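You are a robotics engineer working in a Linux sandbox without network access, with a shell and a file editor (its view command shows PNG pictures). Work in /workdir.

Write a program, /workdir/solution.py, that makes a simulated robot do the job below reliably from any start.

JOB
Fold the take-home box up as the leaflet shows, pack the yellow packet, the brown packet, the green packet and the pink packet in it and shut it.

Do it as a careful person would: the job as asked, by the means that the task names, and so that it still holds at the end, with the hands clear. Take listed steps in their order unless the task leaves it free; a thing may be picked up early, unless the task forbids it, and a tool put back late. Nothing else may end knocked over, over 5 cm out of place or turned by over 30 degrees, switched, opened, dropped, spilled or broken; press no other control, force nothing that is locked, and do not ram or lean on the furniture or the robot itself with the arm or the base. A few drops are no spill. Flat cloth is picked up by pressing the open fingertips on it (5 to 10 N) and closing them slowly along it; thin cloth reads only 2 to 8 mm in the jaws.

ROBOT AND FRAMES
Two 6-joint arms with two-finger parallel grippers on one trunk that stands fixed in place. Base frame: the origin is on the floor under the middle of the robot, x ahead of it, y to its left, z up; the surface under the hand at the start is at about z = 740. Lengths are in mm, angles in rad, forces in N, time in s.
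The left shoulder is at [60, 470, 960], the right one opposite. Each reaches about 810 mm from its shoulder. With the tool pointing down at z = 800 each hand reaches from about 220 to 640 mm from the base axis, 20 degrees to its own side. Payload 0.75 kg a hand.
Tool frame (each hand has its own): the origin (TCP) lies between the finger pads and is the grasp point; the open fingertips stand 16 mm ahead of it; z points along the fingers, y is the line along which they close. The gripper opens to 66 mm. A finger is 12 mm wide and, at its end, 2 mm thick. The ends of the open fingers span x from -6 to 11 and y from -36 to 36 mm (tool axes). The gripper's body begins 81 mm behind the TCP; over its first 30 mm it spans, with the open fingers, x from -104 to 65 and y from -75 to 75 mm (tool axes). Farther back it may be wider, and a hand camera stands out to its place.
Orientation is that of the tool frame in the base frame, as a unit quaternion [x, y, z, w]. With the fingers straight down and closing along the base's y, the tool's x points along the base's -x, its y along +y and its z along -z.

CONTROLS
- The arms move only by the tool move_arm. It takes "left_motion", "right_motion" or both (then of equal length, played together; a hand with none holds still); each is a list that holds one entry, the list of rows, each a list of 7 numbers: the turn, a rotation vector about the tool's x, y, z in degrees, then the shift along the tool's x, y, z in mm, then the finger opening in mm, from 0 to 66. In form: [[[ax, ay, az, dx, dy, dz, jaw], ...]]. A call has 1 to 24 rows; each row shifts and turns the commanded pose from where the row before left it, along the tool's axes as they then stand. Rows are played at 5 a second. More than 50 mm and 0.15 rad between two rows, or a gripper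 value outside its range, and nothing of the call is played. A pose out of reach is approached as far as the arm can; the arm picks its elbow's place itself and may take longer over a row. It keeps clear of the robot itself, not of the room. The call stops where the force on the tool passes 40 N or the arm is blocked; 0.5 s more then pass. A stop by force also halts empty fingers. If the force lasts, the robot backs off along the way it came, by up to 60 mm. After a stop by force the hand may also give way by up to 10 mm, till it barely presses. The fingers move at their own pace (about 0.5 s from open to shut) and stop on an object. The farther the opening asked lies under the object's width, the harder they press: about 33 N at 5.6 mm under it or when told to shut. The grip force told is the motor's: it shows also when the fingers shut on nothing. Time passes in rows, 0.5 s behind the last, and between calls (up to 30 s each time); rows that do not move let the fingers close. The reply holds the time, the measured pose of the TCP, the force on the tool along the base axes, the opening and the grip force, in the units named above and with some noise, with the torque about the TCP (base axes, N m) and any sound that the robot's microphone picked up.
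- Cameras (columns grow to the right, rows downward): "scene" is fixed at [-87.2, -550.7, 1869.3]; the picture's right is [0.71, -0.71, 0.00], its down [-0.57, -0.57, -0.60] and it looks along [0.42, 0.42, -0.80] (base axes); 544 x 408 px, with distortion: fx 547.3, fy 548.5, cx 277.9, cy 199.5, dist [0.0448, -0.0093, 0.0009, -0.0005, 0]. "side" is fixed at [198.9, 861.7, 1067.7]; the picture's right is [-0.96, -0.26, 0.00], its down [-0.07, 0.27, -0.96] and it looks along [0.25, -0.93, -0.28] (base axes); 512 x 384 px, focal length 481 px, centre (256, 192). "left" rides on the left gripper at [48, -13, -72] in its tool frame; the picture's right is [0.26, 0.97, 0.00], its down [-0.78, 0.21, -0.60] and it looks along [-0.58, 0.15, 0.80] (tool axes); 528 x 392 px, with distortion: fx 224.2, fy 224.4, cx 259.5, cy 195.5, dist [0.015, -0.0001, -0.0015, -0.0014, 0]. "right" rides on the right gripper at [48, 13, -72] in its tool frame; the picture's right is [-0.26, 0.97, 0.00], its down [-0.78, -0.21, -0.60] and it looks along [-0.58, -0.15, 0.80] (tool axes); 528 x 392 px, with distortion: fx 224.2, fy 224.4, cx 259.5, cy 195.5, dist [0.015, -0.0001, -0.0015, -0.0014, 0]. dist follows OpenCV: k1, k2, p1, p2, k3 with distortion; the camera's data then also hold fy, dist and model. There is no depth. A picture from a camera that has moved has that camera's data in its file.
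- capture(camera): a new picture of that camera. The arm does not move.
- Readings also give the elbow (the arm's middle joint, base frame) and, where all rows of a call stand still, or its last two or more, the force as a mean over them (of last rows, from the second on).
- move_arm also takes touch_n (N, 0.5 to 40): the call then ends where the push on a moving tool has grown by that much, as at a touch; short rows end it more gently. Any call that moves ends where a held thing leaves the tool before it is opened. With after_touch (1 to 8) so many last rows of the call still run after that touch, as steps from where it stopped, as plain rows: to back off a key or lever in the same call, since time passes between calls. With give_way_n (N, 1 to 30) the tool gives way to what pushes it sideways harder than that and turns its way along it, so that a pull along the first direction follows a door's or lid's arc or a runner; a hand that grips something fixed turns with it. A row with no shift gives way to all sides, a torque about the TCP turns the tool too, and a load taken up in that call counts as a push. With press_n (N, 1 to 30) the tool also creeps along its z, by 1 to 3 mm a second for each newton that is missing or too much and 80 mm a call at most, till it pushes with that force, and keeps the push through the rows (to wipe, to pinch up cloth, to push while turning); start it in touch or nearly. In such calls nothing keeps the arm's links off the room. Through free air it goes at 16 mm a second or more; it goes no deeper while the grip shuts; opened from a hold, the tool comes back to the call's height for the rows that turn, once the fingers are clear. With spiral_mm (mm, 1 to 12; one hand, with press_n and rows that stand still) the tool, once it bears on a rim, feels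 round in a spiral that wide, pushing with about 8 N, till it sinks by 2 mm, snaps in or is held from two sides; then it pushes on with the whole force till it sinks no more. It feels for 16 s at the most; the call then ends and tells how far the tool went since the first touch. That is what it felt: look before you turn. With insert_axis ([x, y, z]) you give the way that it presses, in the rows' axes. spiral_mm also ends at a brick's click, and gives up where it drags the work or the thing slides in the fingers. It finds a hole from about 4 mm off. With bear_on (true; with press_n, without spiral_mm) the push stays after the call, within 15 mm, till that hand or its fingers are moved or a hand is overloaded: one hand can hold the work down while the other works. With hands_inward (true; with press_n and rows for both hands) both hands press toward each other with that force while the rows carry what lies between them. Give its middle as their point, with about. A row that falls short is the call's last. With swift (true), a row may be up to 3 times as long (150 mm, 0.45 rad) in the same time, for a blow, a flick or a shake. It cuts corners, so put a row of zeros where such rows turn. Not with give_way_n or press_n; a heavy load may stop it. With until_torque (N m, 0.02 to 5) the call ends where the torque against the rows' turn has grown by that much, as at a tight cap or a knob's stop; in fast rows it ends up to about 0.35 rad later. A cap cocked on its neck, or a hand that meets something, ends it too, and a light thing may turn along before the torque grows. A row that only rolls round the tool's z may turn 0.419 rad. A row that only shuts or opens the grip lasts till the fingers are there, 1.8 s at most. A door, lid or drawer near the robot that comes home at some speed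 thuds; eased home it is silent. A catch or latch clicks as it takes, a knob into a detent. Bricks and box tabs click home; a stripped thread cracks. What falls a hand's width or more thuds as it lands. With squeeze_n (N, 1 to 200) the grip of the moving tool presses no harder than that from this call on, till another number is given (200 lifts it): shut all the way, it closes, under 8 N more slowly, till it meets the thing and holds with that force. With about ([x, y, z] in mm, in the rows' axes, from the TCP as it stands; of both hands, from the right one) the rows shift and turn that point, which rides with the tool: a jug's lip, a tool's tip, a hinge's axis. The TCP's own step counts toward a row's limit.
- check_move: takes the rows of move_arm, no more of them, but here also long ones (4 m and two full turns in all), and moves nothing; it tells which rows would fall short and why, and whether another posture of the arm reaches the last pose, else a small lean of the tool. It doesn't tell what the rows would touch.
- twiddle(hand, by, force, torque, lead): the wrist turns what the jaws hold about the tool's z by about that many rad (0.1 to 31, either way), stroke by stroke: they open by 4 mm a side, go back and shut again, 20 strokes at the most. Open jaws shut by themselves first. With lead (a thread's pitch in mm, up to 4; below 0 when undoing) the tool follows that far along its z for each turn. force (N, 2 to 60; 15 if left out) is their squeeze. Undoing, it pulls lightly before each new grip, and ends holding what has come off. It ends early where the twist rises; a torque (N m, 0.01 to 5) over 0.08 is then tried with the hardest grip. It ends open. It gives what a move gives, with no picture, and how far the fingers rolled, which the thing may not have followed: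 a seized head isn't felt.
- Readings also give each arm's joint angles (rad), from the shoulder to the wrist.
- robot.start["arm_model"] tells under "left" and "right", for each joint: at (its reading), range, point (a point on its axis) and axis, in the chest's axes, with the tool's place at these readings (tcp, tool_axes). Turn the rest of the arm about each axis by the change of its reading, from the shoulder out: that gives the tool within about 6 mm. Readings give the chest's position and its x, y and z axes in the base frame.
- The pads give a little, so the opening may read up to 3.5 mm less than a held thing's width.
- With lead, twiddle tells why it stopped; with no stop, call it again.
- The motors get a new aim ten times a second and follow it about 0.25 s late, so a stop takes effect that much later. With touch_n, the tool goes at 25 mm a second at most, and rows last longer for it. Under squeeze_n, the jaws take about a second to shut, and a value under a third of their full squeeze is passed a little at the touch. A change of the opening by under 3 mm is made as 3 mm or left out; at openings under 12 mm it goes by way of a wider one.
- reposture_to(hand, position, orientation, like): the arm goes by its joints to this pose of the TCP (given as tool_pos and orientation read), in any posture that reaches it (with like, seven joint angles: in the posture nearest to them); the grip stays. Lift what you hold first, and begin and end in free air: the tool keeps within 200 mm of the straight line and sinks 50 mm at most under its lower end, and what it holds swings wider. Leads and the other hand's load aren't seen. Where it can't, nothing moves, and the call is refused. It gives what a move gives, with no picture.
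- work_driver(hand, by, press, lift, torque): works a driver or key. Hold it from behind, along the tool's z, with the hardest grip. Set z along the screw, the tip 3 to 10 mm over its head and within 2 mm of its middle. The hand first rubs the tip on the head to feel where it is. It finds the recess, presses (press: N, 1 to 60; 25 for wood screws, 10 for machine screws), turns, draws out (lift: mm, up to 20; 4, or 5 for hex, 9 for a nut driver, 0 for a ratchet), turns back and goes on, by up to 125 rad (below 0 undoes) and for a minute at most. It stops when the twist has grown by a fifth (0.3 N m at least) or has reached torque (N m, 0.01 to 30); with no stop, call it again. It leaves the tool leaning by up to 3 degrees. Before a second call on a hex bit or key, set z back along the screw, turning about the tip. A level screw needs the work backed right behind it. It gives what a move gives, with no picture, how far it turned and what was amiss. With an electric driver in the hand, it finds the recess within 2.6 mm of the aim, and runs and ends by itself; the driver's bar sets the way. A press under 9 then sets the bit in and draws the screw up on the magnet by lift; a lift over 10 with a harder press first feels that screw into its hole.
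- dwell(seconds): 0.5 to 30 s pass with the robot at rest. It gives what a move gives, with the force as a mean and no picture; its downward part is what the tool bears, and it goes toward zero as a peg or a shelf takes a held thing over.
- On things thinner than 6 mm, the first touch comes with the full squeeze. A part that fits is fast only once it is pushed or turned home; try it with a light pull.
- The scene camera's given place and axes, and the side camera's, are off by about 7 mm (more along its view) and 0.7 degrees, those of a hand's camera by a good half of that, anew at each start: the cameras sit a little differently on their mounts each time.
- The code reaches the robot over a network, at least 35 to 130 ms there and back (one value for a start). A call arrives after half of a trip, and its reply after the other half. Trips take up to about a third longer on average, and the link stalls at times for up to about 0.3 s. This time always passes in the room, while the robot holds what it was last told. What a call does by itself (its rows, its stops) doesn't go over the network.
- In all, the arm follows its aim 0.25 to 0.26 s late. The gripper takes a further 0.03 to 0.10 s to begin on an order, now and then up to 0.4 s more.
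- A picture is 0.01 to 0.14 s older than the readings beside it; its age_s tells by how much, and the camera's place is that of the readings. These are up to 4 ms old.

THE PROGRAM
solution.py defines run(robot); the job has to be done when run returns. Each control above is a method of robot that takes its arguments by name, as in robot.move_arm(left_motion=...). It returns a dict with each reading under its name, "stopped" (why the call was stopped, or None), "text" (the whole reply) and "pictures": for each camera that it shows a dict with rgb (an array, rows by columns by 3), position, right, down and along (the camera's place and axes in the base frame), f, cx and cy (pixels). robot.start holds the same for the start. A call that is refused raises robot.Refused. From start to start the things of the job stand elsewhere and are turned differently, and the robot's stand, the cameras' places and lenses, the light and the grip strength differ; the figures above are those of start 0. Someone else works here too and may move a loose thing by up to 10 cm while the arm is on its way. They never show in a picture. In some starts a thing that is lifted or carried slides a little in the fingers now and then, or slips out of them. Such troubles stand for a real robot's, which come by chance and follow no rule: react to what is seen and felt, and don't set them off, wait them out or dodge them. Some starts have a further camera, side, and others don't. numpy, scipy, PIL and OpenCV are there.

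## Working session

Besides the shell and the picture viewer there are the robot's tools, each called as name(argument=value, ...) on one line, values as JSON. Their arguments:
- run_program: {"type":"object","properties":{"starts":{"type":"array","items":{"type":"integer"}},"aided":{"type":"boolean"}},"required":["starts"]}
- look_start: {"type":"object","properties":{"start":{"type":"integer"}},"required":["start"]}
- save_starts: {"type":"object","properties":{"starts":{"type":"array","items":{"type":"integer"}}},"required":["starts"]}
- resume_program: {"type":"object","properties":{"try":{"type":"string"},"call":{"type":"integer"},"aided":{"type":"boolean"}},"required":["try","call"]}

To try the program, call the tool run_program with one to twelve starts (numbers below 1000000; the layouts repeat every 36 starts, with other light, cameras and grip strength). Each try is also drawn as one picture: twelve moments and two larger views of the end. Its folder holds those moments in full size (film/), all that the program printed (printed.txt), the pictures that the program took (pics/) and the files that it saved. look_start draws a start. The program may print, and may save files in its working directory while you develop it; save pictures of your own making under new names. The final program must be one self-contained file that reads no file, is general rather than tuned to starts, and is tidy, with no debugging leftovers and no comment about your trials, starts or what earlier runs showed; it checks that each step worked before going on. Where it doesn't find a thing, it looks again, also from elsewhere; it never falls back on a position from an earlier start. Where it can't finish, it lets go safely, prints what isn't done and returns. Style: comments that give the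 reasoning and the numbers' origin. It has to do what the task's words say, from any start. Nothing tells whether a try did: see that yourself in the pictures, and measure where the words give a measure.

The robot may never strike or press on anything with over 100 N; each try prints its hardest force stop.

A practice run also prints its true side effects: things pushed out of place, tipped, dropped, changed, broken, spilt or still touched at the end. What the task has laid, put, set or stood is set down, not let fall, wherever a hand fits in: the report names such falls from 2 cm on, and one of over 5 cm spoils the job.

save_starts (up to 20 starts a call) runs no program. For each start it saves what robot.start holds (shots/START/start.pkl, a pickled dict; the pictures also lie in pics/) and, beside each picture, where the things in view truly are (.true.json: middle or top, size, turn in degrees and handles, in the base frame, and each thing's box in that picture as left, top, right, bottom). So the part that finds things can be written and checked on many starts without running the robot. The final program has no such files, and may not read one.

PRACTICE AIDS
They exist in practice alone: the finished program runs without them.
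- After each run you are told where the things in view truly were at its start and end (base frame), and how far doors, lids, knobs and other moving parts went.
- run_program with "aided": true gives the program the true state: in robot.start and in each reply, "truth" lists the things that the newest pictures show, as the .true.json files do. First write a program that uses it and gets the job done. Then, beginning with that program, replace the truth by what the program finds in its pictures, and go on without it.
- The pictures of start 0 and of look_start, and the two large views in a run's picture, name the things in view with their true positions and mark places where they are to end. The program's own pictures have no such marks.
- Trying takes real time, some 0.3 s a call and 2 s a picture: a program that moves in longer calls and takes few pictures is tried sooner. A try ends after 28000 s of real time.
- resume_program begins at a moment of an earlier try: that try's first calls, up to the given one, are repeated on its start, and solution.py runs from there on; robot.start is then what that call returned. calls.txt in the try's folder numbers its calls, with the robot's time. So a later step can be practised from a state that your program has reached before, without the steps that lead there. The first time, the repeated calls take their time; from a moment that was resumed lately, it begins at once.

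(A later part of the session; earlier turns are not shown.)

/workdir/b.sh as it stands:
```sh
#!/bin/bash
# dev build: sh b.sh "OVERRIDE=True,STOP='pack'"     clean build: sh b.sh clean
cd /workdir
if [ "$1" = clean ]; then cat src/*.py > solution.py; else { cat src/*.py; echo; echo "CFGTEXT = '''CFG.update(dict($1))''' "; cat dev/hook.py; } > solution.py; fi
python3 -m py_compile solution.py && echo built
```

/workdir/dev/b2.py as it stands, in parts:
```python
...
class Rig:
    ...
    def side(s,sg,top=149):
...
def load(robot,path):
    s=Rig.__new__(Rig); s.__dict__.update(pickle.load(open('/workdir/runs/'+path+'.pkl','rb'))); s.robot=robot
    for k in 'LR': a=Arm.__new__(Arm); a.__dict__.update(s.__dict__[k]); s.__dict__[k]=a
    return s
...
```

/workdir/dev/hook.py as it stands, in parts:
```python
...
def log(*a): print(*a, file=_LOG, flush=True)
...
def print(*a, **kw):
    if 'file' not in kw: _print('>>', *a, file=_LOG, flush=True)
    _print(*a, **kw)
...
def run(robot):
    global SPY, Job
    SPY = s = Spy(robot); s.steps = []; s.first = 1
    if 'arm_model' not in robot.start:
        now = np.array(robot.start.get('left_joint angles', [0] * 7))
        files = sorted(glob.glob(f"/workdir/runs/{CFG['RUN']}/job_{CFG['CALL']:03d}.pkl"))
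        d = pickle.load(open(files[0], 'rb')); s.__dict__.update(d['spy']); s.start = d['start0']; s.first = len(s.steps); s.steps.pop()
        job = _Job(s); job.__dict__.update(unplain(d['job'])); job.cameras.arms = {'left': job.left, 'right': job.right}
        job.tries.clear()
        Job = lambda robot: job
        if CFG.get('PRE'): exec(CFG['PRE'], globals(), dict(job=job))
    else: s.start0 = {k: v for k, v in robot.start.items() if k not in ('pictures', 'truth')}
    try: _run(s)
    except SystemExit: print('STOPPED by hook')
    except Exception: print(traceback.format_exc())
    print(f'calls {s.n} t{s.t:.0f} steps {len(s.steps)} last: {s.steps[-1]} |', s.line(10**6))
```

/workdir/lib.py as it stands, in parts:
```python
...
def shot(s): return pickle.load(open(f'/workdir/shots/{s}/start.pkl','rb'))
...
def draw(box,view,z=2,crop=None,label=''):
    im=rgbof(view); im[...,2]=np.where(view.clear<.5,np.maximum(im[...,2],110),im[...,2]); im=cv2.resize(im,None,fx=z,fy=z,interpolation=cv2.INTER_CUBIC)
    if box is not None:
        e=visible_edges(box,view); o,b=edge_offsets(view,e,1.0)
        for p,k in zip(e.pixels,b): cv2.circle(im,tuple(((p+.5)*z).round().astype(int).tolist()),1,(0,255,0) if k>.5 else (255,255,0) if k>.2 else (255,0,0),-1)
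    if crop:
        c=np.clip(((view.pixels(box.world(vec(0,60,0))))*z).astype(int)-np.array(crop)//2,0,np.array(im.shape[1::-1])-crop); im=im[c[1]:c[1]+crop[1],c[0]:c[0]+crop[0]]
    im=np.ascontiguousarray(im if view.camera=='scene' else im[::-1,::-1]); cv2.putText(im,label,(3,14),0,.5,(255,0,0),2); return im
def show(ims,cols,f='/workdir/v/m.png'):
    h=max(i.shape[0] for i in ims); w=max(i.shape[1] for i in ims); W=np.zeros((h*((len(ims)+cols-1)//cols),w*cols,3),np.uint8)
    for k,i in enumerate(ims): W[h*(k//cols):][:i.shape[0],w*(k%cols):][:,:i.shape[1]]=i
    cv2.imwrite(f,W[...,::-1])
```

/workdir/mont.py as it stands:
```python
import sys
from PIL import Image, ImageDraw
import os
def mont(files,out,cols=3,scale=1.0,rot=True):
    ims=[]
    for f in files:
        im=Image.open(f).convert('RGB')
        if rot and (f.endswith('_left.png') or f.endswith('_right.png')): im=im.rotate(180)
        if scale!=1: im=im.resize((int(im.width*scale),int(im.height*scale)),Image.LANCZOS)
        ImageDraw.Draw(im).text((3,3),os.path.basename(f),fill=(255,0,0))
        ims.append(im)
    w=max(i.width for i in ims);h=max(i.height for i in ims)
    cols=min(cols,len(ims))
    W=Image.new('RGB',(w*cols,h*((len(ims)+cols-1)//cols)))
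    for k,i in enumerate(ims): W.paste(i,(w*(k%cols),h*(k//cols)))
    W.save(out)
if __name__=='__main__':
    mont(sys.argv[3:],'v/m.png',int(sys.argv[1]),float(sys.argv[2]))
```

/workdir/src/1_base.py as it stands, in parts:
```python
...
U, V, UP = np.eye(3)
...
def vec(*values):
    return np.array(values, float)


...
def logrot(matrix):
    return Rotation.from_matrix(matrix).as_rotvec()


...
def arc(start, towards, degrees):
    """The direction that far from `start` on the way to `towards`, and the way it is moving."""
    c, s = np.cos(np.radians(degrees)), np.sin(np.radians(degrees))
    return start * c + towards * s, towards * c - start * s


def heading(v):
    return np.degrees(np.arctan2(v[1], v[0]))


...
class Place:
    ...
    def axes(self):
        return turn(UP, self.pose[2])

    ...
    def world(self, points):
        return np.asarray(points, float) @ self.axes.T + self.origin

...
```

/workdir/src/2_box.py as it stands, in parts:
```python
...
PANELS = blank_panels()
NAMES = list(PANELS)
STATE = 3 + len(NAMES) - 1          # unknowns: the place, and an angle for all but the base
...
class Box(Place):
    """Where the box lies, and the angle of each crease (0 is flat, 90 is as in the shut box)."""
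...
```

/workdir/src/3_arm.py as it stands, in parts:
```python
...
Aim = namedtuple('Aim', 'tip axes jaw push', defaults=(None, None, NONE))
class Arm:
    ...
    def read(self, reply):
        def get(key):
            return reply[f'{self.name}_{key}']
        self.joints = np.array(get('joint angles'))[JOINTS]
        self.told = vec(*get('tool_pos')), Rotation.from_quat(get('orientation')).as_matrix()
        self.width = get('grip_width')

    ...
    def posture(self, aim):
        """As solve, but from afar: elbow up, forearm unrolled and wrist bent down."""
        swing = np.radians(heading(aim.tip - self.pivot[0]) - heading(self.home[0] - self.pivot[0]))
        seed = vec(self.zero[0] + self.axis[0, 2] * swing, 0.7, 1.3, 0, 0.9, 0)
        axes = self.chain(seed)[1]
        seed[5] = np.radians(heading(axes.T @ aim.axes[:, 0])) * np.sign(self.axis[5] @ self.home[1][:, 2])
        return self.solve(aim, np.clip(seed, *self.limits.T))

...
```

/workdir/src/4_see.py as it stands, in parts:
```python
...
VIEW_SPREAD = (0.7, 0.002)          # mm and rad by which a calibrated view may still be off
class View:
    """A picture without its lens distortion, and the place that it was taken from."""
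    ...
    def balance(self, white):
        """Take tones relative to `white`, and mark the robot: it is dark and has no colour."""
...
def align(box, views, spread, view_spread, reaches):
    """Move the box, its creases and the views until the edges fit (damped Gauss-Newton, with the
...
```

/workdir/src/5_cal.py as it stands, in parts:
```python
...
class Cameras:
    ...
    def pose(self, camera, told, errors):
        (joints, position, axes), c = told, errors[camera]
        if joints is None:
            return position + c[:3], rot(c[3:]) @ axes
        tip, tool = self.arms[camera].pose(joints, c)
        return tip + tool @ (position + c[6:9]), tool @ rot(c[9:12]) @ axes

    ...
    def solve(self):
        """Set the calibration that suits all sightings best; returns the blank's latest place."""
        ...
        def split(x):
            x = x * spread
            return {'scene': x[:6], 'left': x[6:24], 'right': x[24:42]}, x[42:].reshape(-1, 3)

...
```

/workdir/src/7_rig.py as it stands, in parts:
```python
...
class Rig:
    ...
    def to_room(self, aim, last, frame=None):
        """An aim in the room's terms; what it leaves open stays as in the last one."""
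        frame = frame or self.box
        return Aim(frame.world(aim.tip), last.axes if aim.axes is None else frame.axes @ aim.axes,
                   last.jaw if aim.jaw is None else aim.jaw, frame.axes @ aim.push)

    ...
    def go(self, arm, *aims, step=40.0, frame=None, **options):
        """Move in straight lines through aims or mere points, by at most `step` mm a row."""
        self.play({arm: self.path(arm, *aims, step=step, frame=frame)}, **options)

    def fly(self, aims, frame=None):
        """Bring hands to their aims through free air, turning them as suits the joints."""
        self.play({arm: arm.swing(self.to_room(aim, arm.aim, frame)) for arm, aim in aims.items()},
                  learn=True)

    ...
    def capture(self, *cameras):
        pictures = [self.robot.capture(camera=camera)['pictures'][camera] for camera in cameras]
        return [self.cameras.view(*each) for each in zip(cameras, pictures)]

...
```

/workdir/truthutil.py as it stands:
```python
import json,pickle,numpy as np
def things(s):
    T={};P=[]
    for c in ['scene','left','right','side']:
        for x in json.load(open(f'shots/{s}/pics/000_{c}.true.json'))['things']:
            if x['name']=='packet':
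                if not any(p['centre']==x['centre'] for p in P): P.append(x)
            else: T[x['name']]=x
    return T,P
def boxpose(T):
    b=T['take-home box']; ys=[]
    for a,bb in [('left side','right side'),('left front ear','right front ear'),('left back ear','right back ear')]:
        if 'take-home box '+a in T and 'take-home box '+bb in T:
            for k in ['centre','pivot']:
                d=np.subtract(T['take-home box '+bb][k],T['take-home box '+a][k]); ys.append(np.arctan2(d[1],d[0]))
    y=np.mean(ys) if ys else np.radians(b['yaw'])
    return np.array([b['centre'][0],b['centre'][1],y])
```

```bash
cd /workdir && cat >> lib.py <<'EOF'
from PIL import Image
def short(n): return ''.join(w[0] for w in n.split()) + ('g' if 'wing' in n else 'l' if n == 'flap' else '')
def mkbox(pose,angles): b=Box(*pose); b.angles=np.array(angles,float); return b
def mkview(run,r):
    f=f'/workdir/runs/{run}/pics/{r["call"]:03d}_{r["camera"]}'
    p=json.load(open(f+'.json')); p['rgb']=np.array(Image.open(f+'.png').convert('RGB'))
    v=View(r['camera'],p); v.balance(r['white']-v.white); v.position,v.axes,v.told=r['position'],r['axes'],r['told']; return v
def loadlook(run,n):
    d=pickle.load(open(f'/workdir/runs/{run}/look_{n:03d}.pkl','rb'))
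    d['V']=[mkview(run,r) for r in d['views']]; d['P']=mkbox(*d['prior']); d['G']=mkbox(*d['got'])
    if d['truth']: d['T']=mkbox(*d['truth'][:2]); d['T'].fresh=d['truth'][2]
    return d
def cmp(b,T): return ' '.join(f'{short(k)}={b[k]:.0f}'+(('' if abs(b[k]-T[k])<2.5 else f'({T[k]:.0f})'+'*'*int(abs(b[k]-T[k])>7)) if k in T.fresh else '?') for k in NAMES if abs(b[k])>=1 or abs(T[k])>=2)
EOF
cat > t17.py <<'EOF'
from lib import *
ims=[]
for a in sys.argv[1:]:
    run,n=a.split(':'); d=loadlook(run,int(n)); print(a,cmp(d['G'],d['T']),d['doubts'])
    b=d['G']; V=[copy.copy(v) for v in d['V']]; align(copy.deepcopy(b),V,np.full(STATE,1e-3),VIEW_SPREAD,(3,2,2))
    ims+=[draw(b,v,z=1.2 if v.camera!='scene' else 2.2,crop=(630,470),label=a+v.camera) for v in V]
show(ims,3)
EOF
ls runs/049_start9/pics | head -12; python3 t17.py 049_start9:106 049_start18:106 049_start18:234
```

```text
000_left.json
000_left.png
000_right.json
000_right.png
000_scene.json
000_scene.png
000_side.json
000_side.png
002_scene.json
002_scene.png
003_left.json
003_left.pngTraceback (most recent call last):
  File "/workdir/t17.py", line 4, in <module>
    run,n=a.split(':'); d=loadlook(run,int(n)); print(a,cmp(d['G'],d['T']),d['doubts'])
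                          ~~~~~~~~^^^^^^^^^^^^
  File "/workdir/lib.py", line 31, in loadlook
    d['V']=[mkview(run,r) for r in d['views']]; d['P']=mkbox(*d['prior']); d['G']=mkbox(*d['got'])
            ~~~~~~^^^^^^^
  File "/workdir/lib.py", line 27, in mkview
    p=json.load(open(f+'.json')); p['rgb']=np.array(Image.open(f+'.png').convert('RGB'))
                ~~~~^^^^^^^^^^^
FileNotFoundError: [Errno 2] No such file or directory: '/workdir/runs/049_start9/pics/104_left.json'
```

View /workdir/v/m.png

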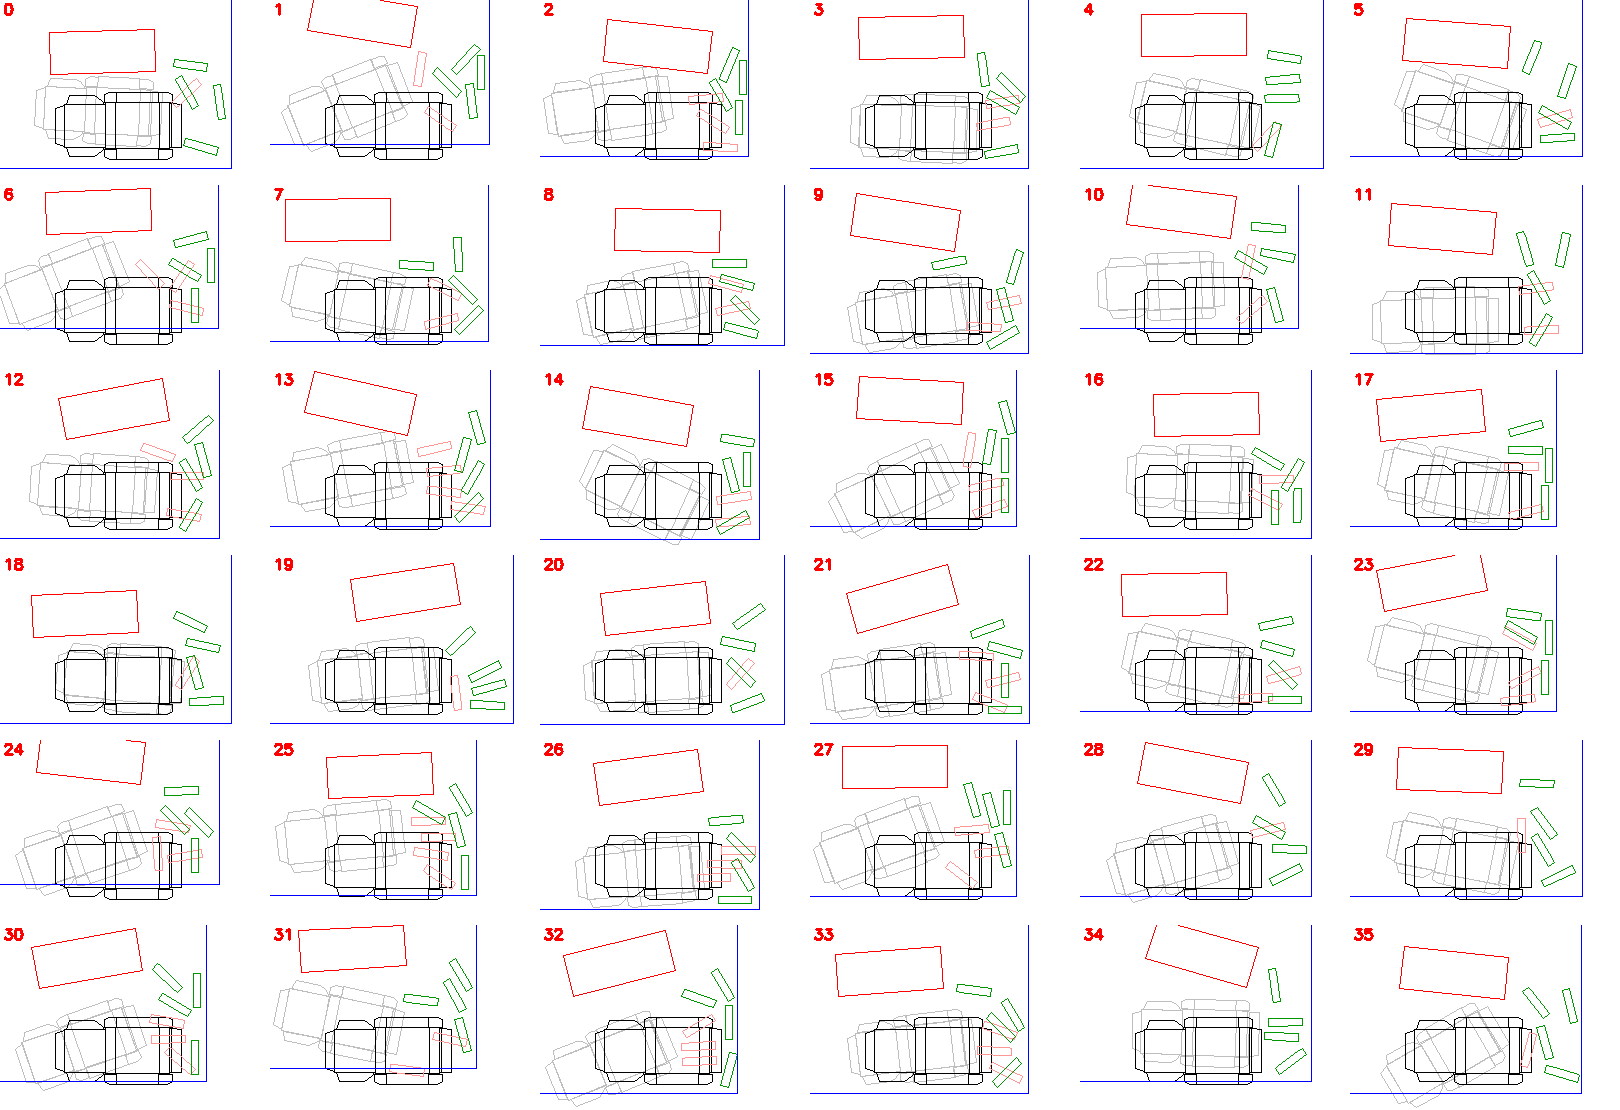

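```bash
cd /workdir && ls runs/049_start9/pics/*.png | xargs -n1 basename | tr '\n' ' '; ls runs/049_start9/
```

```text
000_left.png 000_right.png 000_scene.png 000_side.png 002_scene.png 003_left.png 004_right.png 008_left.png 009_right.png 013_left.png 014_right.png 017_left.png 018_right.png 019_scene.png 023_right.png 026_right.png 033_right.png 042_right.png 044_right.png 053_right.png 064_left.png 065_right.png 066_scene.png 073_left.png 074_right.png 075_scene.png 077_left.png 078_right.png 081_left.png 082_right.png 084_left.png 085_right.png 086_scene.png 092_left.png 093_right.png 094_scene.png 107_left.png 108_right.png 109_scene.png 124_left.png 125_right.png 126_scene.png 140_left.png 141_right.png 142_scene.png 156_left.png 157_right.png 158_scene.png 164_left.png 165_right.png 166_scene.png 180_left.png 181_right.png 182_scene.png 198_left.png 199_right.png 200_scene.png 207_left.png 208_right.png 209_scene.png 222_left.png 223_right.png 224_scene.png 236_left.png 237_right.png 238_scene.png 244_left.png 245_right.png 246_scene.png 258_left.png 259_right.png 260_scene.png 272_left.png 273_right.png 274_scene.png 280_left.png 281_right.png 282_scene.png 309_left.png 310_right.png 311_scene.png 326_left.png 327_right.png 328_scene.png calls.txt
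film
film.png
job_000.pkl
job_016.pkl
job_031.pkl
job_047.pkl
job_061.pkl
job_071.pkl
job_091.pkl
job_106.pkl
job_120.pkl
job_134.pkl
job_156.pkl
job_172.pkl
job_195.pkl
job_208.pkl
job_229.pkl
job_242.pkl
job_250.pkl
job_278.pkl
job_295.pkl
log.txt
look_053.pkl
look_061.pkl
look_078.pkl
look_091.pkl
look_106.pkl
look_120.pkl
look_134.pkl
look_142.pkl
look_156.pkl
look_172.pkl
look_181.pkl
look_195.pkl
look_208.pkl
look_216.pkl
look_229.pkl
look_242.pkl
look_250.pkl
look_278.pkl
look_295.pkl
pics
printed.txt
solution.py
```

```bash
cd /workdir && head -30 runs/049_start9/calls.txt | tr '\n' ';'; echo; awk '{print $4}' runs/049_start9/calls.txt | sort | uniq -c
```

```text
1 4.4 s move_arm;2 4.5 s capture;3 4.5 s capture;4 4.6 s capture;5 11.8 s move_arm;6 12.6 s move_arm;7 12.7 s capture;8 12.7 s capture;9 18.1 s move_arm;10 18.9 s move_arm;11 18.9 s capture;12 19.0 s capture;13 23.7 s move_arm;14 23.7 s capture;15 23.8 s capture;16 23.9 s capture;17 29.7 s move_arm;18 33.7 s move_arm;19 33.8 s capture;20 35.0 s move_arm;21 35.1 s capture;22 36.1 s move_arm;23 37.5 s move_arm;24 39.3 s move_arm;25 40.5 s move_arm;26 43.9 s move_arm;27 43.9 s capture;28 44.9 s move_arm;29 46.5 s move_arm;30 47.9 s move_arm;
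     80 capture
     10 dwell
    205 move_arm
```

```bash
cd /workdir && python3 - <<'EOF'
s=open('lib.py').read()
s=s.replace('''    f=f'/workdir/runs/{run}/pics/{r["call"]:03d}_{r["camera"]}'
''','''    f=picmap(run)[r['call']]; assert f.endswith(r['camera'])
''').replace('def mkview(','''import functools
@functools.cache
def picmap(run):
    calls=[int(l.split()[0]) for l in open(f'/workdir/runs/{run}/calls.txt') if l.split()[-1]=='capture']
    pics=sorted((f[:-4] for f in glob.glob(f'/workdir/runs/{run}/pics/*.png') if '/000_' not in f),key=lambda f:int(f.split('/')[-1].split('_')[0]))
    return dict(zip(calls[::-1],pics[::-1]))
def mkview(''')
open('lib.py','w').write(s)
EOF
python3 t17.py 049_start9:106 049_start18:106 049_start18:234
```

```text
049_start9:106 fs=93 ffe=-21(-41)* fbe=-35(-41) {'far side': (10, 115), 'far front ear': (-60, 110), 'far back ear': (-60, 110)}
049_start18:106 ns=92 nfe=-14(-35)* nbe=-23(-35)* fs=91 ffe=-42 fbe=-41 {'near side': (10, 115), 'near front ear': (-60, 110), 'near back ear': (-60, 110)}
049_start18:234 ns=87 nfe=85 nbe=85 fs=87 ffe=86 fbe=84 fw=61(51)* wt=95(8)* iw=96(1)* {'front wall': (30, 100), 'wall top': (0, 110), 'inner wall': (0, 115)}
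```

View /workdir/v/m.png

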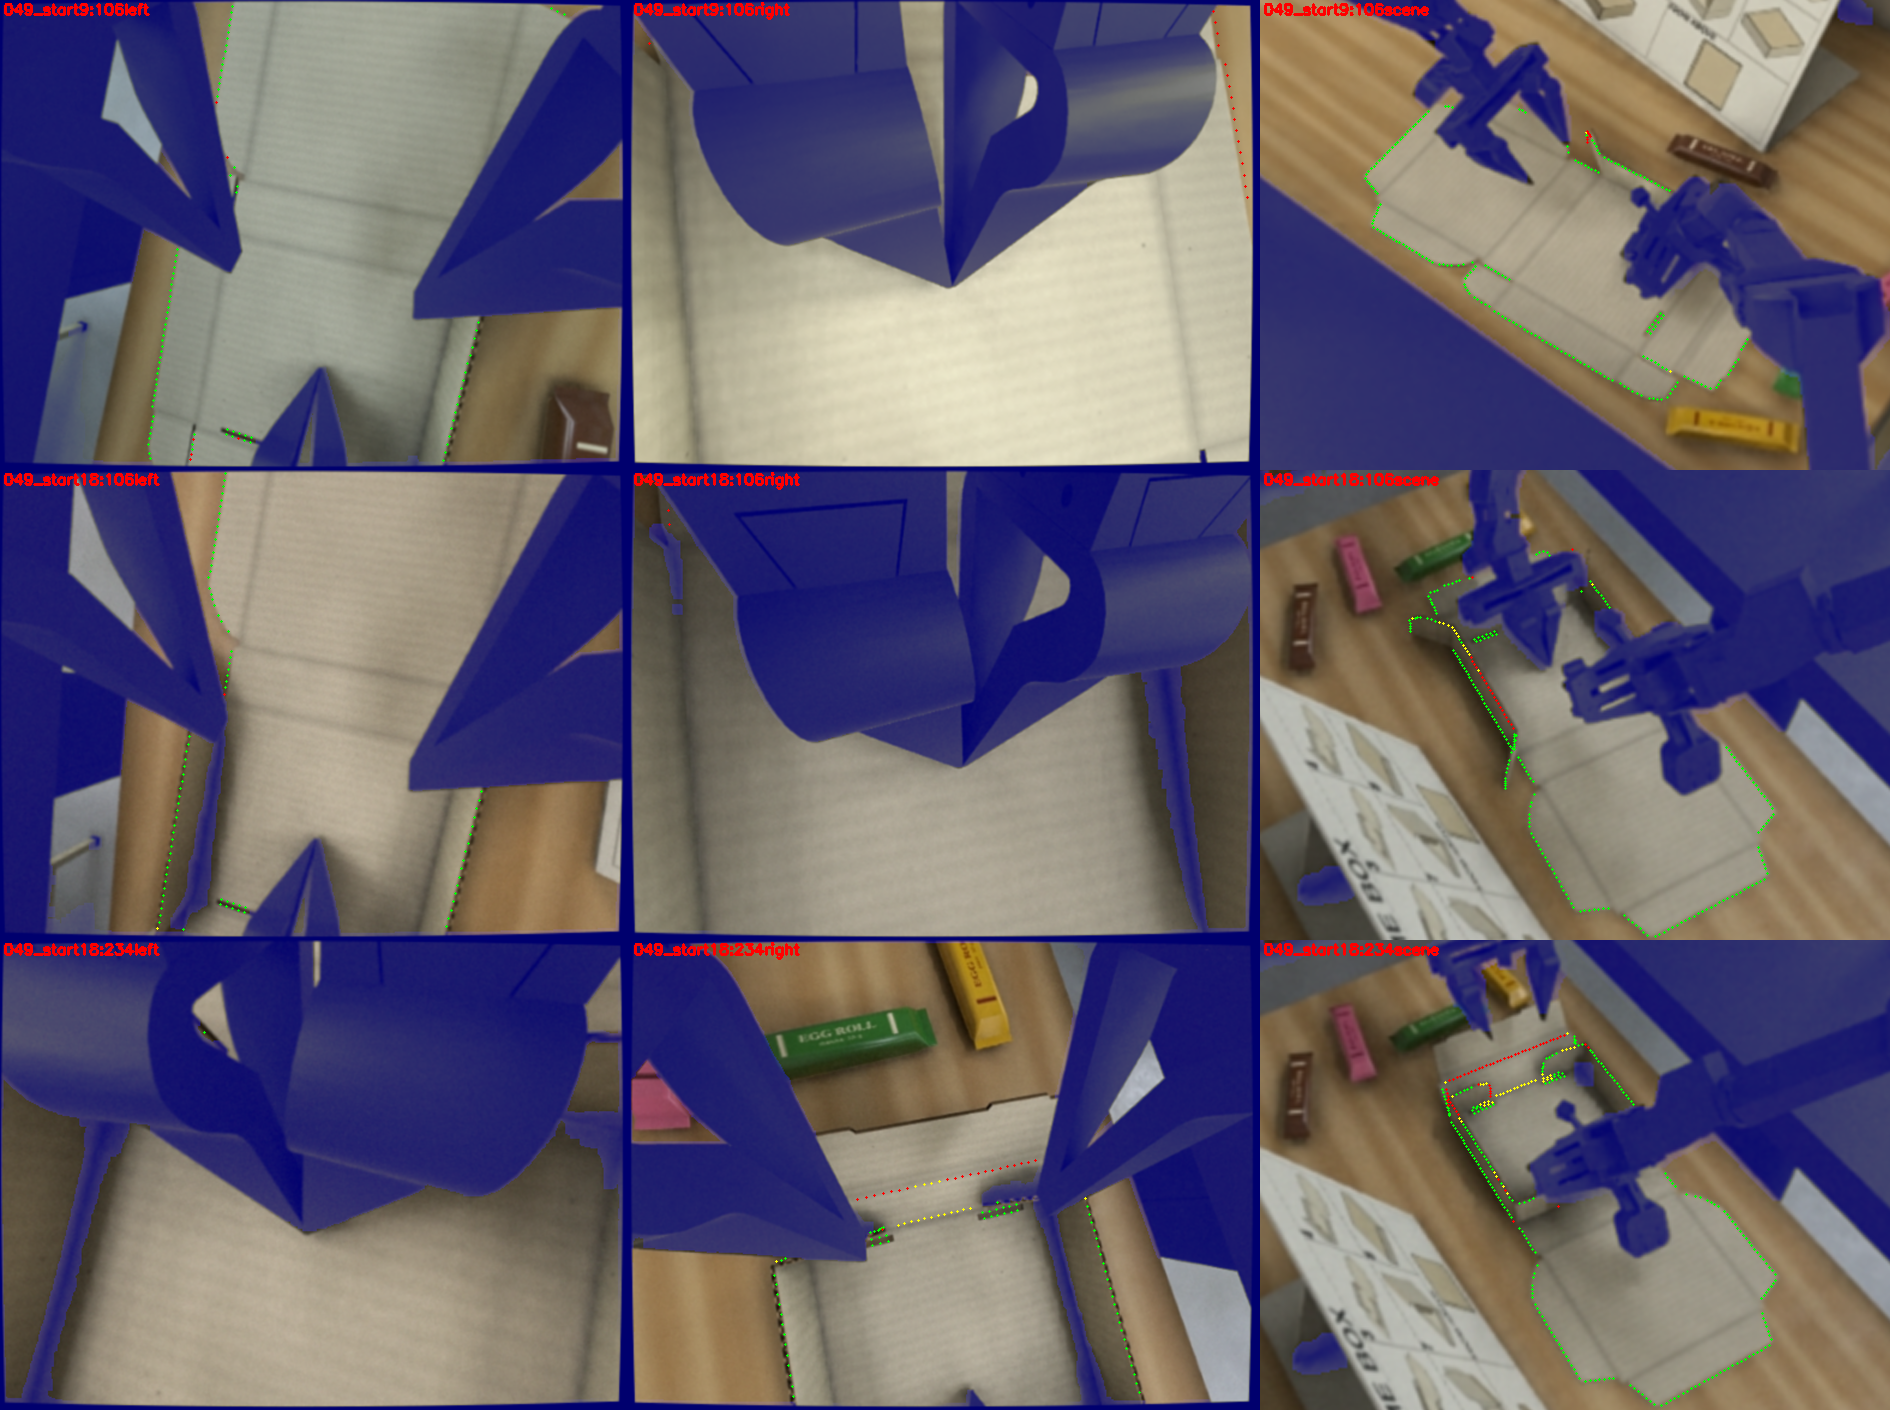

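```bash
cd /workdir && sed -n '/^STEP call 193/,/^STEP call 214/p' runs/049_start3/log.txt | cut -c1-200 | sed -E 's/(nfe|fs|fbe|ffe)=[-0-9]+ //g' | head -24; cat > t18.py <<'EOF'
from lib import *
st=shot(3)
for name,arm in (('near back ear','left'),('far back ear','left'),('near front ear','right'),('far front ear','right')):
    a=Arm(arm,st); box=Box(378,0,0); side=PANELS[PANELS[name].parent]
    up,inward=arc(side.out,UP,88); foot=vec(side.crease[0],*PANELS[name].crease[1:])
    for sign in (1,-1):
        out=[]; 
        def at(angle):
            along,ahead=arc(PANELS[name].out,inward,angle)
            return Aim(box.world(foot+up*27+along*36),np.c_[np.cross(sign*ahead,-up),sign*ahead,-up])
        q,m=a.posture(at(55))
        print(name,sign,'q',q,'j6 at -42,150:',q[5]+np.radians([97,-95])*(1 if a.solve(at(50),q)[0][5]>q[5] else -1),'dummy dir at -42/55/150',[round(heading(-at(x).axes[:,0])) for x in (-42,55,150)])
print(a.limits.T)
EOF
python3 t18.py; ls runs/049_start3/film
```

```text
STEP call 193 t320 fold the near back ear in | T[370 -4 -2] ns=91 fbe=85
   194  326 fold_ear:1651        L[-40 117 97]d[74 5 14]F[-1 2 -1]w63 R[-1 -46 6]d[-1 -1 -0]F[1 2 14]w0 T[370 -4 -2] ns=91 nbe=-39 fbe=85
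   195  332 fold_ear:1651        L[-79 115 90]d[35 3 7]F[3 -4 -2]w60 R[-1 -46 5]d[-1 -2 -1]F[1 3 14]w0 T[370 -5 -2] ns=91 nbe=-39 ffe=-40
   196  337 fold_ear:1651        L[-113 114 83]d[2 2 -0]F[2 -2 -0]w57 R[-1 -46 5]d[-1 -2 -1]F[-1 1 15]w0 T[370 -5 -2] ns=91 nbe=-39 ffe=-40
   197  338 fold_ear:1652        L[-114 112 29]d[1 0 1]F[0 -1 2]w57 R[-1 -46 5]d[-1 -2 -1]F[1 2 15]w0 T[370 -5 -2] ns=91 nbe=-39 ffe=-40
   198  340 fold_ear:1653        L[-113 113 28]d[1 1 0]F[-2 6 1]w2 R[-1 -46 5]d[-1 -2 -1]F[-0 2 15]w0 T[370 -5 -2] ns=91 nbe=-38 ffe=-40
     !! 199 None ['left hand out of reach, approached as far as the arm can: row 19 (row 19: joint 6 at its end (1 is at the shoulder); short by 3.0 mm and 0.105 rad)']
   199  345 fold_ear:1655        L[-61 112 26]d[14 60 -4]F[1 20 19]w4 R[17 -59 6]d[17 -14 1]F[6 -12 19]w0 T[395 -22 -10] ns=83 nbe=-16 ffe=-40
     !! 200 None ['left hand out of reach, approached as far as the arm can: row 1 (row 1: joint 6 at its end (1 is at the shoulder); short by 4.0 mm and 0.122 rad)']
   200  345 fold_ear:1655        L[-60 112 25]d[15 60 -4]F[1 17 19]w4 R[17 -59 6]d[17 -14 1]F[7 -11 19]w0 T[395 -22 -9] ns=83 nbe=-15 ffe=-40
   201  348 fold_ear:1656        L[-61 111 26]d[14 59 -4]F[1 16 14]w4 R[17 -59 6]d[16 -15 -0]F[6 -12 20]w0 T[395 -22 -9] ns=83 nbe=-14 ffe=-40
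     !! 202 stopped in row 12 (left hand): the arm was blocked (hand on the robot's body); the commanded pose is now the measured one ["stopped in row 12 (left hand): the arm was blocked (hand on the 
   202  352 fold_ear:1657        L[-92 112 26]d[-35 34 -3]F[2 -1 4]w2 R[5 -50 7]d[5 -6 1]F[-1 -1 4]w0 T[383 -13 -8]/1 ns=80 nbe=-42 ffe=-40
>> Trouble when trying to fold the near back ear in: stopped in row 12 (left hand): the arm was blocked (hand on the robot's body); the commanded pose is now the measured one
   203  353 withdraw:2002        L[-92 112 26]d[0 -0 0]F[0 3 2]w12 R[5 -50 7]d[5 -5 1]F[2 1 1]w0 T[383 -13 -8] ns=80 nbe=-36 ffe=-40
   204  354 withdraw:2004        L[-111 120 70]d[-2 -1 -2]F[2 -3 -3]w12 R[5 -50 7]d[5 -5 1]F[1 1 -1]w0 T[382 -13 -8] ns=80 nbe=-36 fbe=85
   205  355 withdraw:2002        L[-112 121 69]d[-3 -1 -3]F[2 -2 -3]w12 R[14 -38 31]d[14 7 25]F[-0 -2 -3]w0 T[382 -13 -8] ns=80 nbe=-36 fbe=85
   206  356 withdraw:2004        L[-112 121 69]d[-3 -1 -3]F[1 -3 -3]w12 R[12 -70 69]d[12 3 22]F[3 4 -3]w0 T[382 -13 -8] ns=80 nbe=-36 ffe=-40
   207  358 stand_by:1233        L[-111 119 107]d[-2 -2 -3]F[0 1 -3]w12 R[12 -70 69]d[12 3 22]F[3 2 -3]w0 T[382 -13 -8] ns=80 nbe=-36 fbe=85
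   208  359 stand_by:1233        L[-111 119 108]d[-2 -3 -2]F[1 1 -2]w12 R[9 -71 134]d[9 2 24]F[-1 0 -3]w0 T[382 -13 -8] ns=80 nbe=-36 ffe=-40
   209  364 stand_by:1236        L[-78 184 162]d[-60 -116 -99]F[-0 0 -4]w30 T[382 -13 -7] ns=80 nbe=-36 fbe=85
   210  370 stand_by:1236        T[382 -13 -7] nbe=-36 ffe=-40
   211  374 stand_by:1236        T[382 -13 -7] nbe=-36 ffe=-40
  LOOK 214 q=0.76 cpu0.3 [386.0 -8.6 -6.9] err[4.0 4.4 0.3] ns=87? nfe=-40(-37) nbe=-39(-36) fs=86? fbe=83? 
near back ear 1 q [ 0.98  0.58  1.7  -0.04  0.85 -1.52] j6 at -42,150: [ 0.17 -3.18] dummy dir at -42/55/150 [-48, -145, 120]
near back ear -1 q [ 0.97  0.58  1.7  -0.04  0.85  1.6 ] j6 at -42,150: [ 3.3  -0.05] dummy dir at -42/55/150 [132, 35, -60]
far back ear 1 q [ 0.76  0.83  1.2   0.03  1.13 -3.01] j6 at -42,150: [-4.7  -1.35] dummy dir at -42/55/150 [48, 145, -120]
far back ear -1 q [0.76 0.86 1.15 0.03 1.16 0.13] j6 at -42,150: [-1.56  1.79] dummy dir at -42/55/150 [-132, -35, 60]
near front ear 1 q [ 0.97  0.58  1.7  -0.04  0.85  1.6 ] j6 at -42,150: [ 3.3  -0.06] dummy dir at -42/55/150 [-132, -35, 60]
near front ear -1 q [ 0.98  0.58  1.7  -0.04  0.85 -1.52] j6 at -42,150: [ 0.17 -3.18] dummy dir at -42/55/150 [48, 145, -120]
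far front ear 1 q [0.75 0.86 1.15 0.03 1.16 0.13] j6 at -42,150: [-1.56  1.79] dummy dir at -42/55/150 [132, 35, -60]
far front ear -1 q [ 0.76  0.83  1.2   0.03  1.13 -3.01] j6 at -42,150: [-4.7  -1.35] dummy dir at -42/55/150 [-48, -145, 120]
[[-3.02 -1.79  0.06 -3.02 -1.8  -3.02]
 [ 3.02  1.19  3.08  3.02  2.17  3.02]]
00_0s.png
01_33s.png
02_85s.png
03_128s.png
04_177s.png
05_238s.png
06_306s.png
07_421s.png
08_480s.png
09_524s.png
10_597s.png
11_632s.png
```

```bash
cd /workdir && cat > dev/pre1.py <<'EOF'
def dbg(job):
    self=job; name='near back ear'; arm=self.left
    side = PANELS[PANELS[name].parent]
    up, inward = arc(side.out, UP, 88)
    foot = vec(side.crease[0], *PANELS[name].crease[1:])
    def at(angle, sign):
        along, ahead = arc(PANELS[name].out, inward, angle)
        return Aim(foot + up * 27 + along * 36, np.c_[np.cross(sign * ahead, -up), sign * ahead, -up])
    angles = np.linspace(self.box[name], 150, 12)
    sign = min((1, -1), key=lambda s: abs(arm.posture(self.to_room(at(angles.mean(), s), arm.aim))[0][5]))
    start = at(angles[0], sign); log('sign',sign,angles[0])
    self.fly({arm: start._replace(tip=start.tip + UP * 55, jaw=56)})
    self.go(arm, start, step=15, learn=True)
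    self.go(arm, start._replace(jaw=0), still=3)
    for a in angles[1:7]:
        self.go(arm, at(a,sign)); log('a',a,'q',arm.joints.round(2).tolist(),'rot err',np.degrees(logrot(arm.pose()[1]@arm.aim.axes.T)))
        self.capture('scene','left')
    raise SystemExit
dbg(job)
EOF
sed -i "s/        if CFG.get('PRE'): exec(CFG\['PRE'\], globals(), dict(job=job))/        if CFG.get('PRE'): globals()['job'] = job/; s/    try: _run(s)/    try:\n        if CFG.get('PRE'): exec(open('\/workdir\/dev\/' + CFG['PRE'] + '.py').read(), globals())\n        _run(s)/" dev/hook.py; sh b.sh "RUN='049_start3',CALL=193,PRE='pre1'"
```

```text
built
```

resume_program(try="049_start3", call=193, aided=true)

```text
start 3: the program crashed; ended at 321 s after 0 calls; force stops 0; side effects: take home box is still touched; picture: runs/050_start3/film.png
truly, at the start (base frame, mm): take-home box middle [365.0, 58.0, 742.0], turned -2.0 degrees; packet middle [273.0, -216.0, 752.0], turned -79.0 degrees; take-home box inside top [365.0, 60.0, 743.0], turned -2.0 degrees; packet middle [385.0, -184.0, 752.0], turned -80.0 degrees; packet middle [472.0, -220.0, 752.0], turned -82.0 degrees; packet middle [602.0, -143.0, 752.0], turned 8.0 degrees; take-home box back wall middle [369.0, 166.0, 742.0], turned to -0.1 degrees (shut 90.0, open 0.0); take-home box left side middle [252.0, 63.0, 742.0], turned to -0.0 degrees (shut 90.0, open 0.0); take-home box left back ear middle [256.0, 170.0, 742.0], turned to 0.0 degrees (shut 90.0, open 0.0); take-home box right side middle [478.0, 54.0, 742.0], turned to -0.0 degrees (shut 90.0, open 0.0); take-home box front wall middle [361.0, -50.0, 742.0], turned to -0.0 degrees (shut 90.0, open 0.0); take-home box right back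 ear middle [482.0, 161.0, 742.0], turned to 0.0 degrees (shut 90.0, open 0.0); take-home box wall top middle [360.0, -75.0, 742.0], turned to 0.0 degrees (shut 90.0, open 0.0); take-home box left front ear middle [248.0, -48.0, 742.0], turned to -0.0 degrees (shut 90.0, open 0.0); take-home box lid middle [373.0, 269.0, 741.0], turned to 0.1 degrees (shut 90.0, open 0.0); take-home box inner wall middle [359.0, -99.0, 742.0], turned to 0.0 degrees (shut 90.0, open 0.0)
truly, at the end (base frame, mm): take-home box middle [370.0, -4.0, 741.0], turned -1.0 degrees; packet middle [274.0, -221.0, 752.0], turned 135.0 degrees; take-home box inside top [370.0, -3.0, 743.0], turned -1.0 degrees; packet middle [519.0, -243.0, 752.0], turned 61.0 degrees; packet middle [462.0, -229.0, 752.0], turned 61.0 degrees; packet middle [631.0, -261.0, 752.0], turned 29.0 degrees; take-home box front wall middle [367.0, -113.0, 742.0], turned to 0.8 degrees (shut 90.0, open 0.0); take-home box wall top middle [366.0, -138.0, 742.0], turned to 0.0 degrees (shut 90.0, open 0.0); take-home box inner wall middle [366.0, -162.0, 742.0], turned to 0.0 degrees (shut 90.0, open 0.0); take-home box left side middle [279.0, -2.0, 763.0], turned to 91.0 degrees (shut 90.0, open 0.0); take-home box right side middle [462.0, -7.0, 763.0], turned to 87.0 degrees (shut 90.0, open 0.0); take-home box left front ear middle [259.0, -106.0, 763.0], turned to -38.6 degrees (shut 90.0, open 0.0); take-home box back wall middle [372.0, 104.0, 741.0], turned to 0.0 degrees (shut 90.0, open 0.0); take-home box right front ear middle [477.0, -111.0, 762.0], turned to -39.9 degrees (shut 90.0, open 0.0); take-home box right back ear middle [440.0, 79.0, 764.0], turned to 85.0 degrees (shut 90.0, open 0.0); take-home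 box lid middle [375.0, 207.0, 741.0], turned to -0.0 degrees (shut 90.0, open 0.0)
truly, parts that move: take-home box back wall turns from 90 (shut) to 0 (open) degrees: -0.1 at the start, -0.9 to 0.2 on the way, 0 at the end; take-home box left side turns from 90 (shut) to 0 (open) degrees: -0 at the start, -0 to 159.5 on the way, 91 at the end; take-home box left back ear turns from 90 (shut) to 0 (open) degrees: 0 at the start, -74.4 to 0.2 on the way, -38.6 at the end; take-home box right side turns from 90 (shut) to 0 (open) degrees: -0 at the start, -0 to 160.5 on the way, 87 at the end; take-home box front wall turns from 90 (shut) to 0 (open) degrees: -0 at the start, -0 to 0.8 on the way, 0.8 at the end; take-home box right back ear turns from 90 (shut) to 0 (open) degrees: 0 at the start, -77.5 to 149.7 on the way, 85 at the end; take-home box wall top turns from 90 (shut) to 0 (open) degrees: 0 at the start, 0 to 0 on the way, 0 at the end; take-home box left front ear turns from 90 (shut) to 0 (open) degrees: -0 at the start, -74.4 to -0 on the way, -38.6 at the end
Traceback (most recent call last):
  File "solution.py", line 2187, in run
    if CFG.get('PRE'): exec(open('/workdir/dev/' + CFG['PRE'] + '.py').read(), globals())
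                       ~~~~^^^^^^^^^^^^^^^^^^^^^^^^^^^^^^^^^^^^^^^^^^^^^^^^^^^^^^^^^^^^^^
  File "<string>", line 19, in <module>
NameError: name 'job' is not defined. Did you mean: 'Job'?

Traceback (most recent call last):
  File "solution.py", line 2191, in run
    print(f'calls {s.n} t{s.t:.0f} steps {len(s.steps)} last: {s.steps[-1]} |', s.line(10**6))
                                                               ~~~~~~~^^^^
IndexError: list index out of range
```

```bash
cd /workdir && sed -i "s/    if 'arm_model' not in robot.start:/    if CFG['RUN']:/; /now = np.array(robot.start.get/d" dev/hook.py; sh b.sh "RUN='049_start3',CALL=193,PRE='pre1'"
```

```text
built
```

resume_program(try="049_start3", call=193, aided=true)

```text
start 3: the program ran to its end; ended at 349 s after 23 calls; force stops 0; side effects: take home box is still touched; take home box left back ear is still touched; picture: runs/051_start3/film.png
truly, at the start (base frame, mm): take-home box middle [365.0, 58.0, 742.0], turned -2.0 degrees; packet middle [273.0, -216.0, 752.0], turned -79.0 degrees; take-home box inside top [365.0, 60.0, 743.0], turned -2.0 degrees; packet middle [385.0, -184.0, 752.0], turned -80.0 degrees; packet middle [472.0, -220.0, 752.0], turned -82.0 degrees; packet middle [602.0, -143.0, 752.0], turned 8.0 degrees; take-home box back wall middle [369.0, 166.0, 742.0], turned to -0.1 degrees (shut 90.0, open 0.0); take-home box left side middle [252.0, 63.0, 742.0], turned to -0.0 degrees (shut 90.0, open 0.0); take-home box left back ear middle [256.0, 170.0, 742.0], turned to 0.0 degrees (shut 90.0, open 0.0); take-home box right side middle [478.0, 54.0, 742.0], turned to -0.0 degrees (shut 90.0, open 0.0); take-home box front wall middle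 [361.0, -50.0, 742.0], turned to -0.0 degrees (shut 90.0, open 0.0); take-home box right back ear middle [482.0, 161.0, 742.0], turned to 0.0 degrees (shut 90.0, open 0.0); take-home box wall top middle [360.0, -75.0, 742.0], turned to 0.0 degrees (shut 90.0, open 0.0); take-home box left front ear middle [248.0, -48.0, 742.0], turned to -0.0 degrees (shut 90.0, open 0.0); take-home box lid middle [373.0, 269.0, 741.0], turned to 0.1 degrees (shut 90.0, open 0.0); take-home box inner wall middle [359.0, -99.0, 742.0], turned to 0.0 degrees (shut 90.0, open 0.0)
truly, at the end (base frame, mm): take-home box middle [395.0, -22.0, 741.0], turned -9.0 degrees; packet middle [274.0, -221.0, 752.0], turned 135.0 degrees; take-home box inside top [395.0, -20.0, 743.0], turned -9.0 degrees; packet middle [519.0, -243.0, 752.0], turned 61.0 degrees; packet middle [462.0, -229.0, 752.0], turned 61.0 degrees; packet middle [631.0, -261.0, 752.0], turned 29.0 degrees; take-home box left back ear middle [313.0, 99.0, 762.0], turned to -15.3 degrees (shut 90.0, open 0.0); take-home box front wall middle [378.0, -129.0, 742.0], turned to 0.7 degrees (shut 90.0, open 0.0); take-home box wall top middle [374.0, -154.0, 742.0], turned to 0.0 degrees (shut 90.0, open 0.0); take-home box left lid wing middle [327.0, 206.0, 742.0], turned to 0.3 degrees (shut 90.0, open 0.0); take-home box inner wall middle [370.0, -178.0, 742.0], turned to 0.0 degrees (shut 90.0, open 0.0); take-home box left side middle [302.0, -7.0, 763.0], turned to 83.0 degrees (shut 90.0, open 0.0); take-home box right side middle [487.0, -37.0, 763.0], turned to 87.0 degrees (shut 90.0, open 0.0); take-home box back wall middle [412.0, 85.0, 742.0], turned to 0.4 degrees (shut 90.0, open 0.0); take-home box right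 front ear middle [488.0, -142.0, 762.0], turned to -39.9 degrees (shut 90.0, open 0.0); take-home box left front ear middle [266.0, -103.0, 760.0], turned to -51.1 degrees (shut 90.0, open 0.0)
truly, parts that move: take-home box back wall turns from 90 (shut) to 0 (open) degrees: -0.1 at the start, -0.2 to 0.4 on the way, 0.4 at the end; take-home box left side turns from 90 (shut) to 0 (open) degrees: -0 at the start, -0 to 91.1 on the way, 83 at the end; take-home box left back ear turns from 90 (shut) to 0 (open) degrees: 0 at the start, -42.5 to 0 on the way, -15.3 at the end; take-home box right side turns from 90 (shut) to 0 (open) degrees: -0 at the start, -0 to 87 on the way, 87 at the end; take-home box front wall turns from 90 (shut) to 0 (open) degrees: -0 at the start, -0 to 0.8 on the way, 0.7 at the end; take-home box right back ear turns from 90 (shut) to 0 (open) degrees: 0 at the start, 0 to 85 on the way, 85 at the end; take-home box wall top turns from 90 (shut) to 0 (open) degrees: 0 at the start, 0 to 0 on the way, 0 at the end; take-home box left front ear turns from 90 (shut) to 0 (open) degrees: -0 at the start, -51.1 to -0 on the way, -51.1 at the end
STOPPED by hook
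calls 216 t349 steps 12 last: fold the far back ear in | T[395 -22 -3] ns=83 nfe=-51 nbe=-15 fs=87 ffe=-40 fbe=85
```

```bash
cd /workdir && cut -c1-200 runs/051_start3/log.txt| sed -E 's/(nfe|fs|fbe|ffe)=[-0-9]+ //g'; python3 mont.py 4 0.8 $(ls runs/051_start3/pics/*left.png | tail -4) $(ls runs/051_start3/pics/*scene.png | tail -4)
```

```text
sign -1 -37.31496311606117
   194  326 dbg:12               L[-39 117 97]d[75 5 15]F[-2 1 -1]w63 R[-1 -46 6]d[-1 -1 -0]F[1 2 15]w0 T[370 -4 -2] ns=91 nbe=-39 fbe=85
   195  332 dbg:12               L[-80 115 89]d[35 3 6]F[2 -3 -2]w60 R[-1 -46 5]d[-1 -2 -1]F[1 2 15]w0 T[370 -5 -2] ns=91 nbe=-39 ffe=-40
   196  336 dbg:12               L[-113 115 82]d[1 3 -1]F[1 0 -0]w57 R[-1 -46 5]d[-1 -2 -1]F[1 2 15]w0 T[370 -5 -2] ns=91 nbe=-39 ffe=-40
   197  338 dbg:13               L[-113 112 29]d[1 0 2]F[-0 -1 3]w57 R[-1 -46 5]d[-1 -2 -1]F[0 2 15]w0 T[370 -5 -2] ns=91 nbe=-39 ffe=-40
   198  339 dbg:14               L[-114 112 28]d[1 0 1]F[-4 8 2]w2 R[-1 -46 5]d[-1 -2 -1]F[-1 1 16]w0 T[370 -5 -2] ns=91 nbe=-39 ffe=-40
   199  341 dbg:16               L[-107 116 28]d[-3 -1 0]F[-4 1 -2]w2 R[0 -47 5]d[0 -3 -1]F[1 1 14]w0 T[372 -5 -3] ns=91 nbe=-38 ffe=-40
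a -20.286330105510157 q [1.04, 0.49, 1.87, 0.03, 0.77, -3.04] rot err [-0.3  0.1 16. ]
   202  342 dbg:16               L[-98 118 28]d[-4 -1 -1]F[-8 5 4]w2 R[3 -49 5]d[3 -4 -1]F[2 -1 14]w0 T[377 -7 -6] ns=90 nbe=-42 ffe=-40
a -3.2576970949591413 q [1.02, 0.5, 1.86, 0.02, 0.77, -3.03] rot err [-0.9 -0.3 34. ]
   205  344 dbg:16               L[-91 119 27]d[-7 1 -2]F[-11 10 7]w2 R[5 -50 6]d[5 -6 0]F[3 -5 17]w0 T[382 -10 -8] ns=90 nbe=-42 ffe=-40
a 13.77093591559187 q [1.02, 0.5, 1.85, -0.02, 0.77, -3.03] rot err [-1.6 -2.2 49.6]
   208  345 dbg:16               L[-82 120 26]d[-8 6 -3]F[-9 14 9]w2 R[9 -54 6]d[9 -9 -0]F[3 -9 20]w0 T[386 -13 -10] ns=87 nbe=-42 ffe=-40
a 30.79956892614289 q [1.02, 0.5, 1.86, -0.09, 0.74, -3.02] rot err [-4.2 -4.8 63.8]
   211  347 dbg:16               L[-73 117 24]d[-7 9 -5]F[-9 20 14]w2 R[14 -58 5]d[14 -14 -1]F[5 -12 20]w0 T[393 -19 -11] ns=82 nbe=-37 ffe=-40
a 47.82820193669391 q [1.03, 0.49, 1.91, -0.2, 0.62, -3.02] rot err [-10.7  -6.9  74.1]
     !! 214 None ['left hand out of reach, approached as far as the arm can: row 4 (row 4: joint 6 at its end (1 is at the shoulder); short by 3.0 mm and 0.105 rad)']
   214  349 dbg:16               L[-61 112 25]d[-1 13 -5]F[-1 19 20]w4 R[17 -60 6]d[17 -16 -0]F[7 -12 20]w0 T[395 -22 -9] ns=83 nbe=-15 ffe=-40
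a 64.85683494724492 q [1.01, 0.44, 2.08, -0.55, 0.3, -3.04] rot err [-24.9  -6.8  70.2]
>> STOPPED by hook
>> calls 216 t349 steps 12 last: fold the far back ear in | T[395 -22 -3] ns=83 nbe=-15 fbe=85
```

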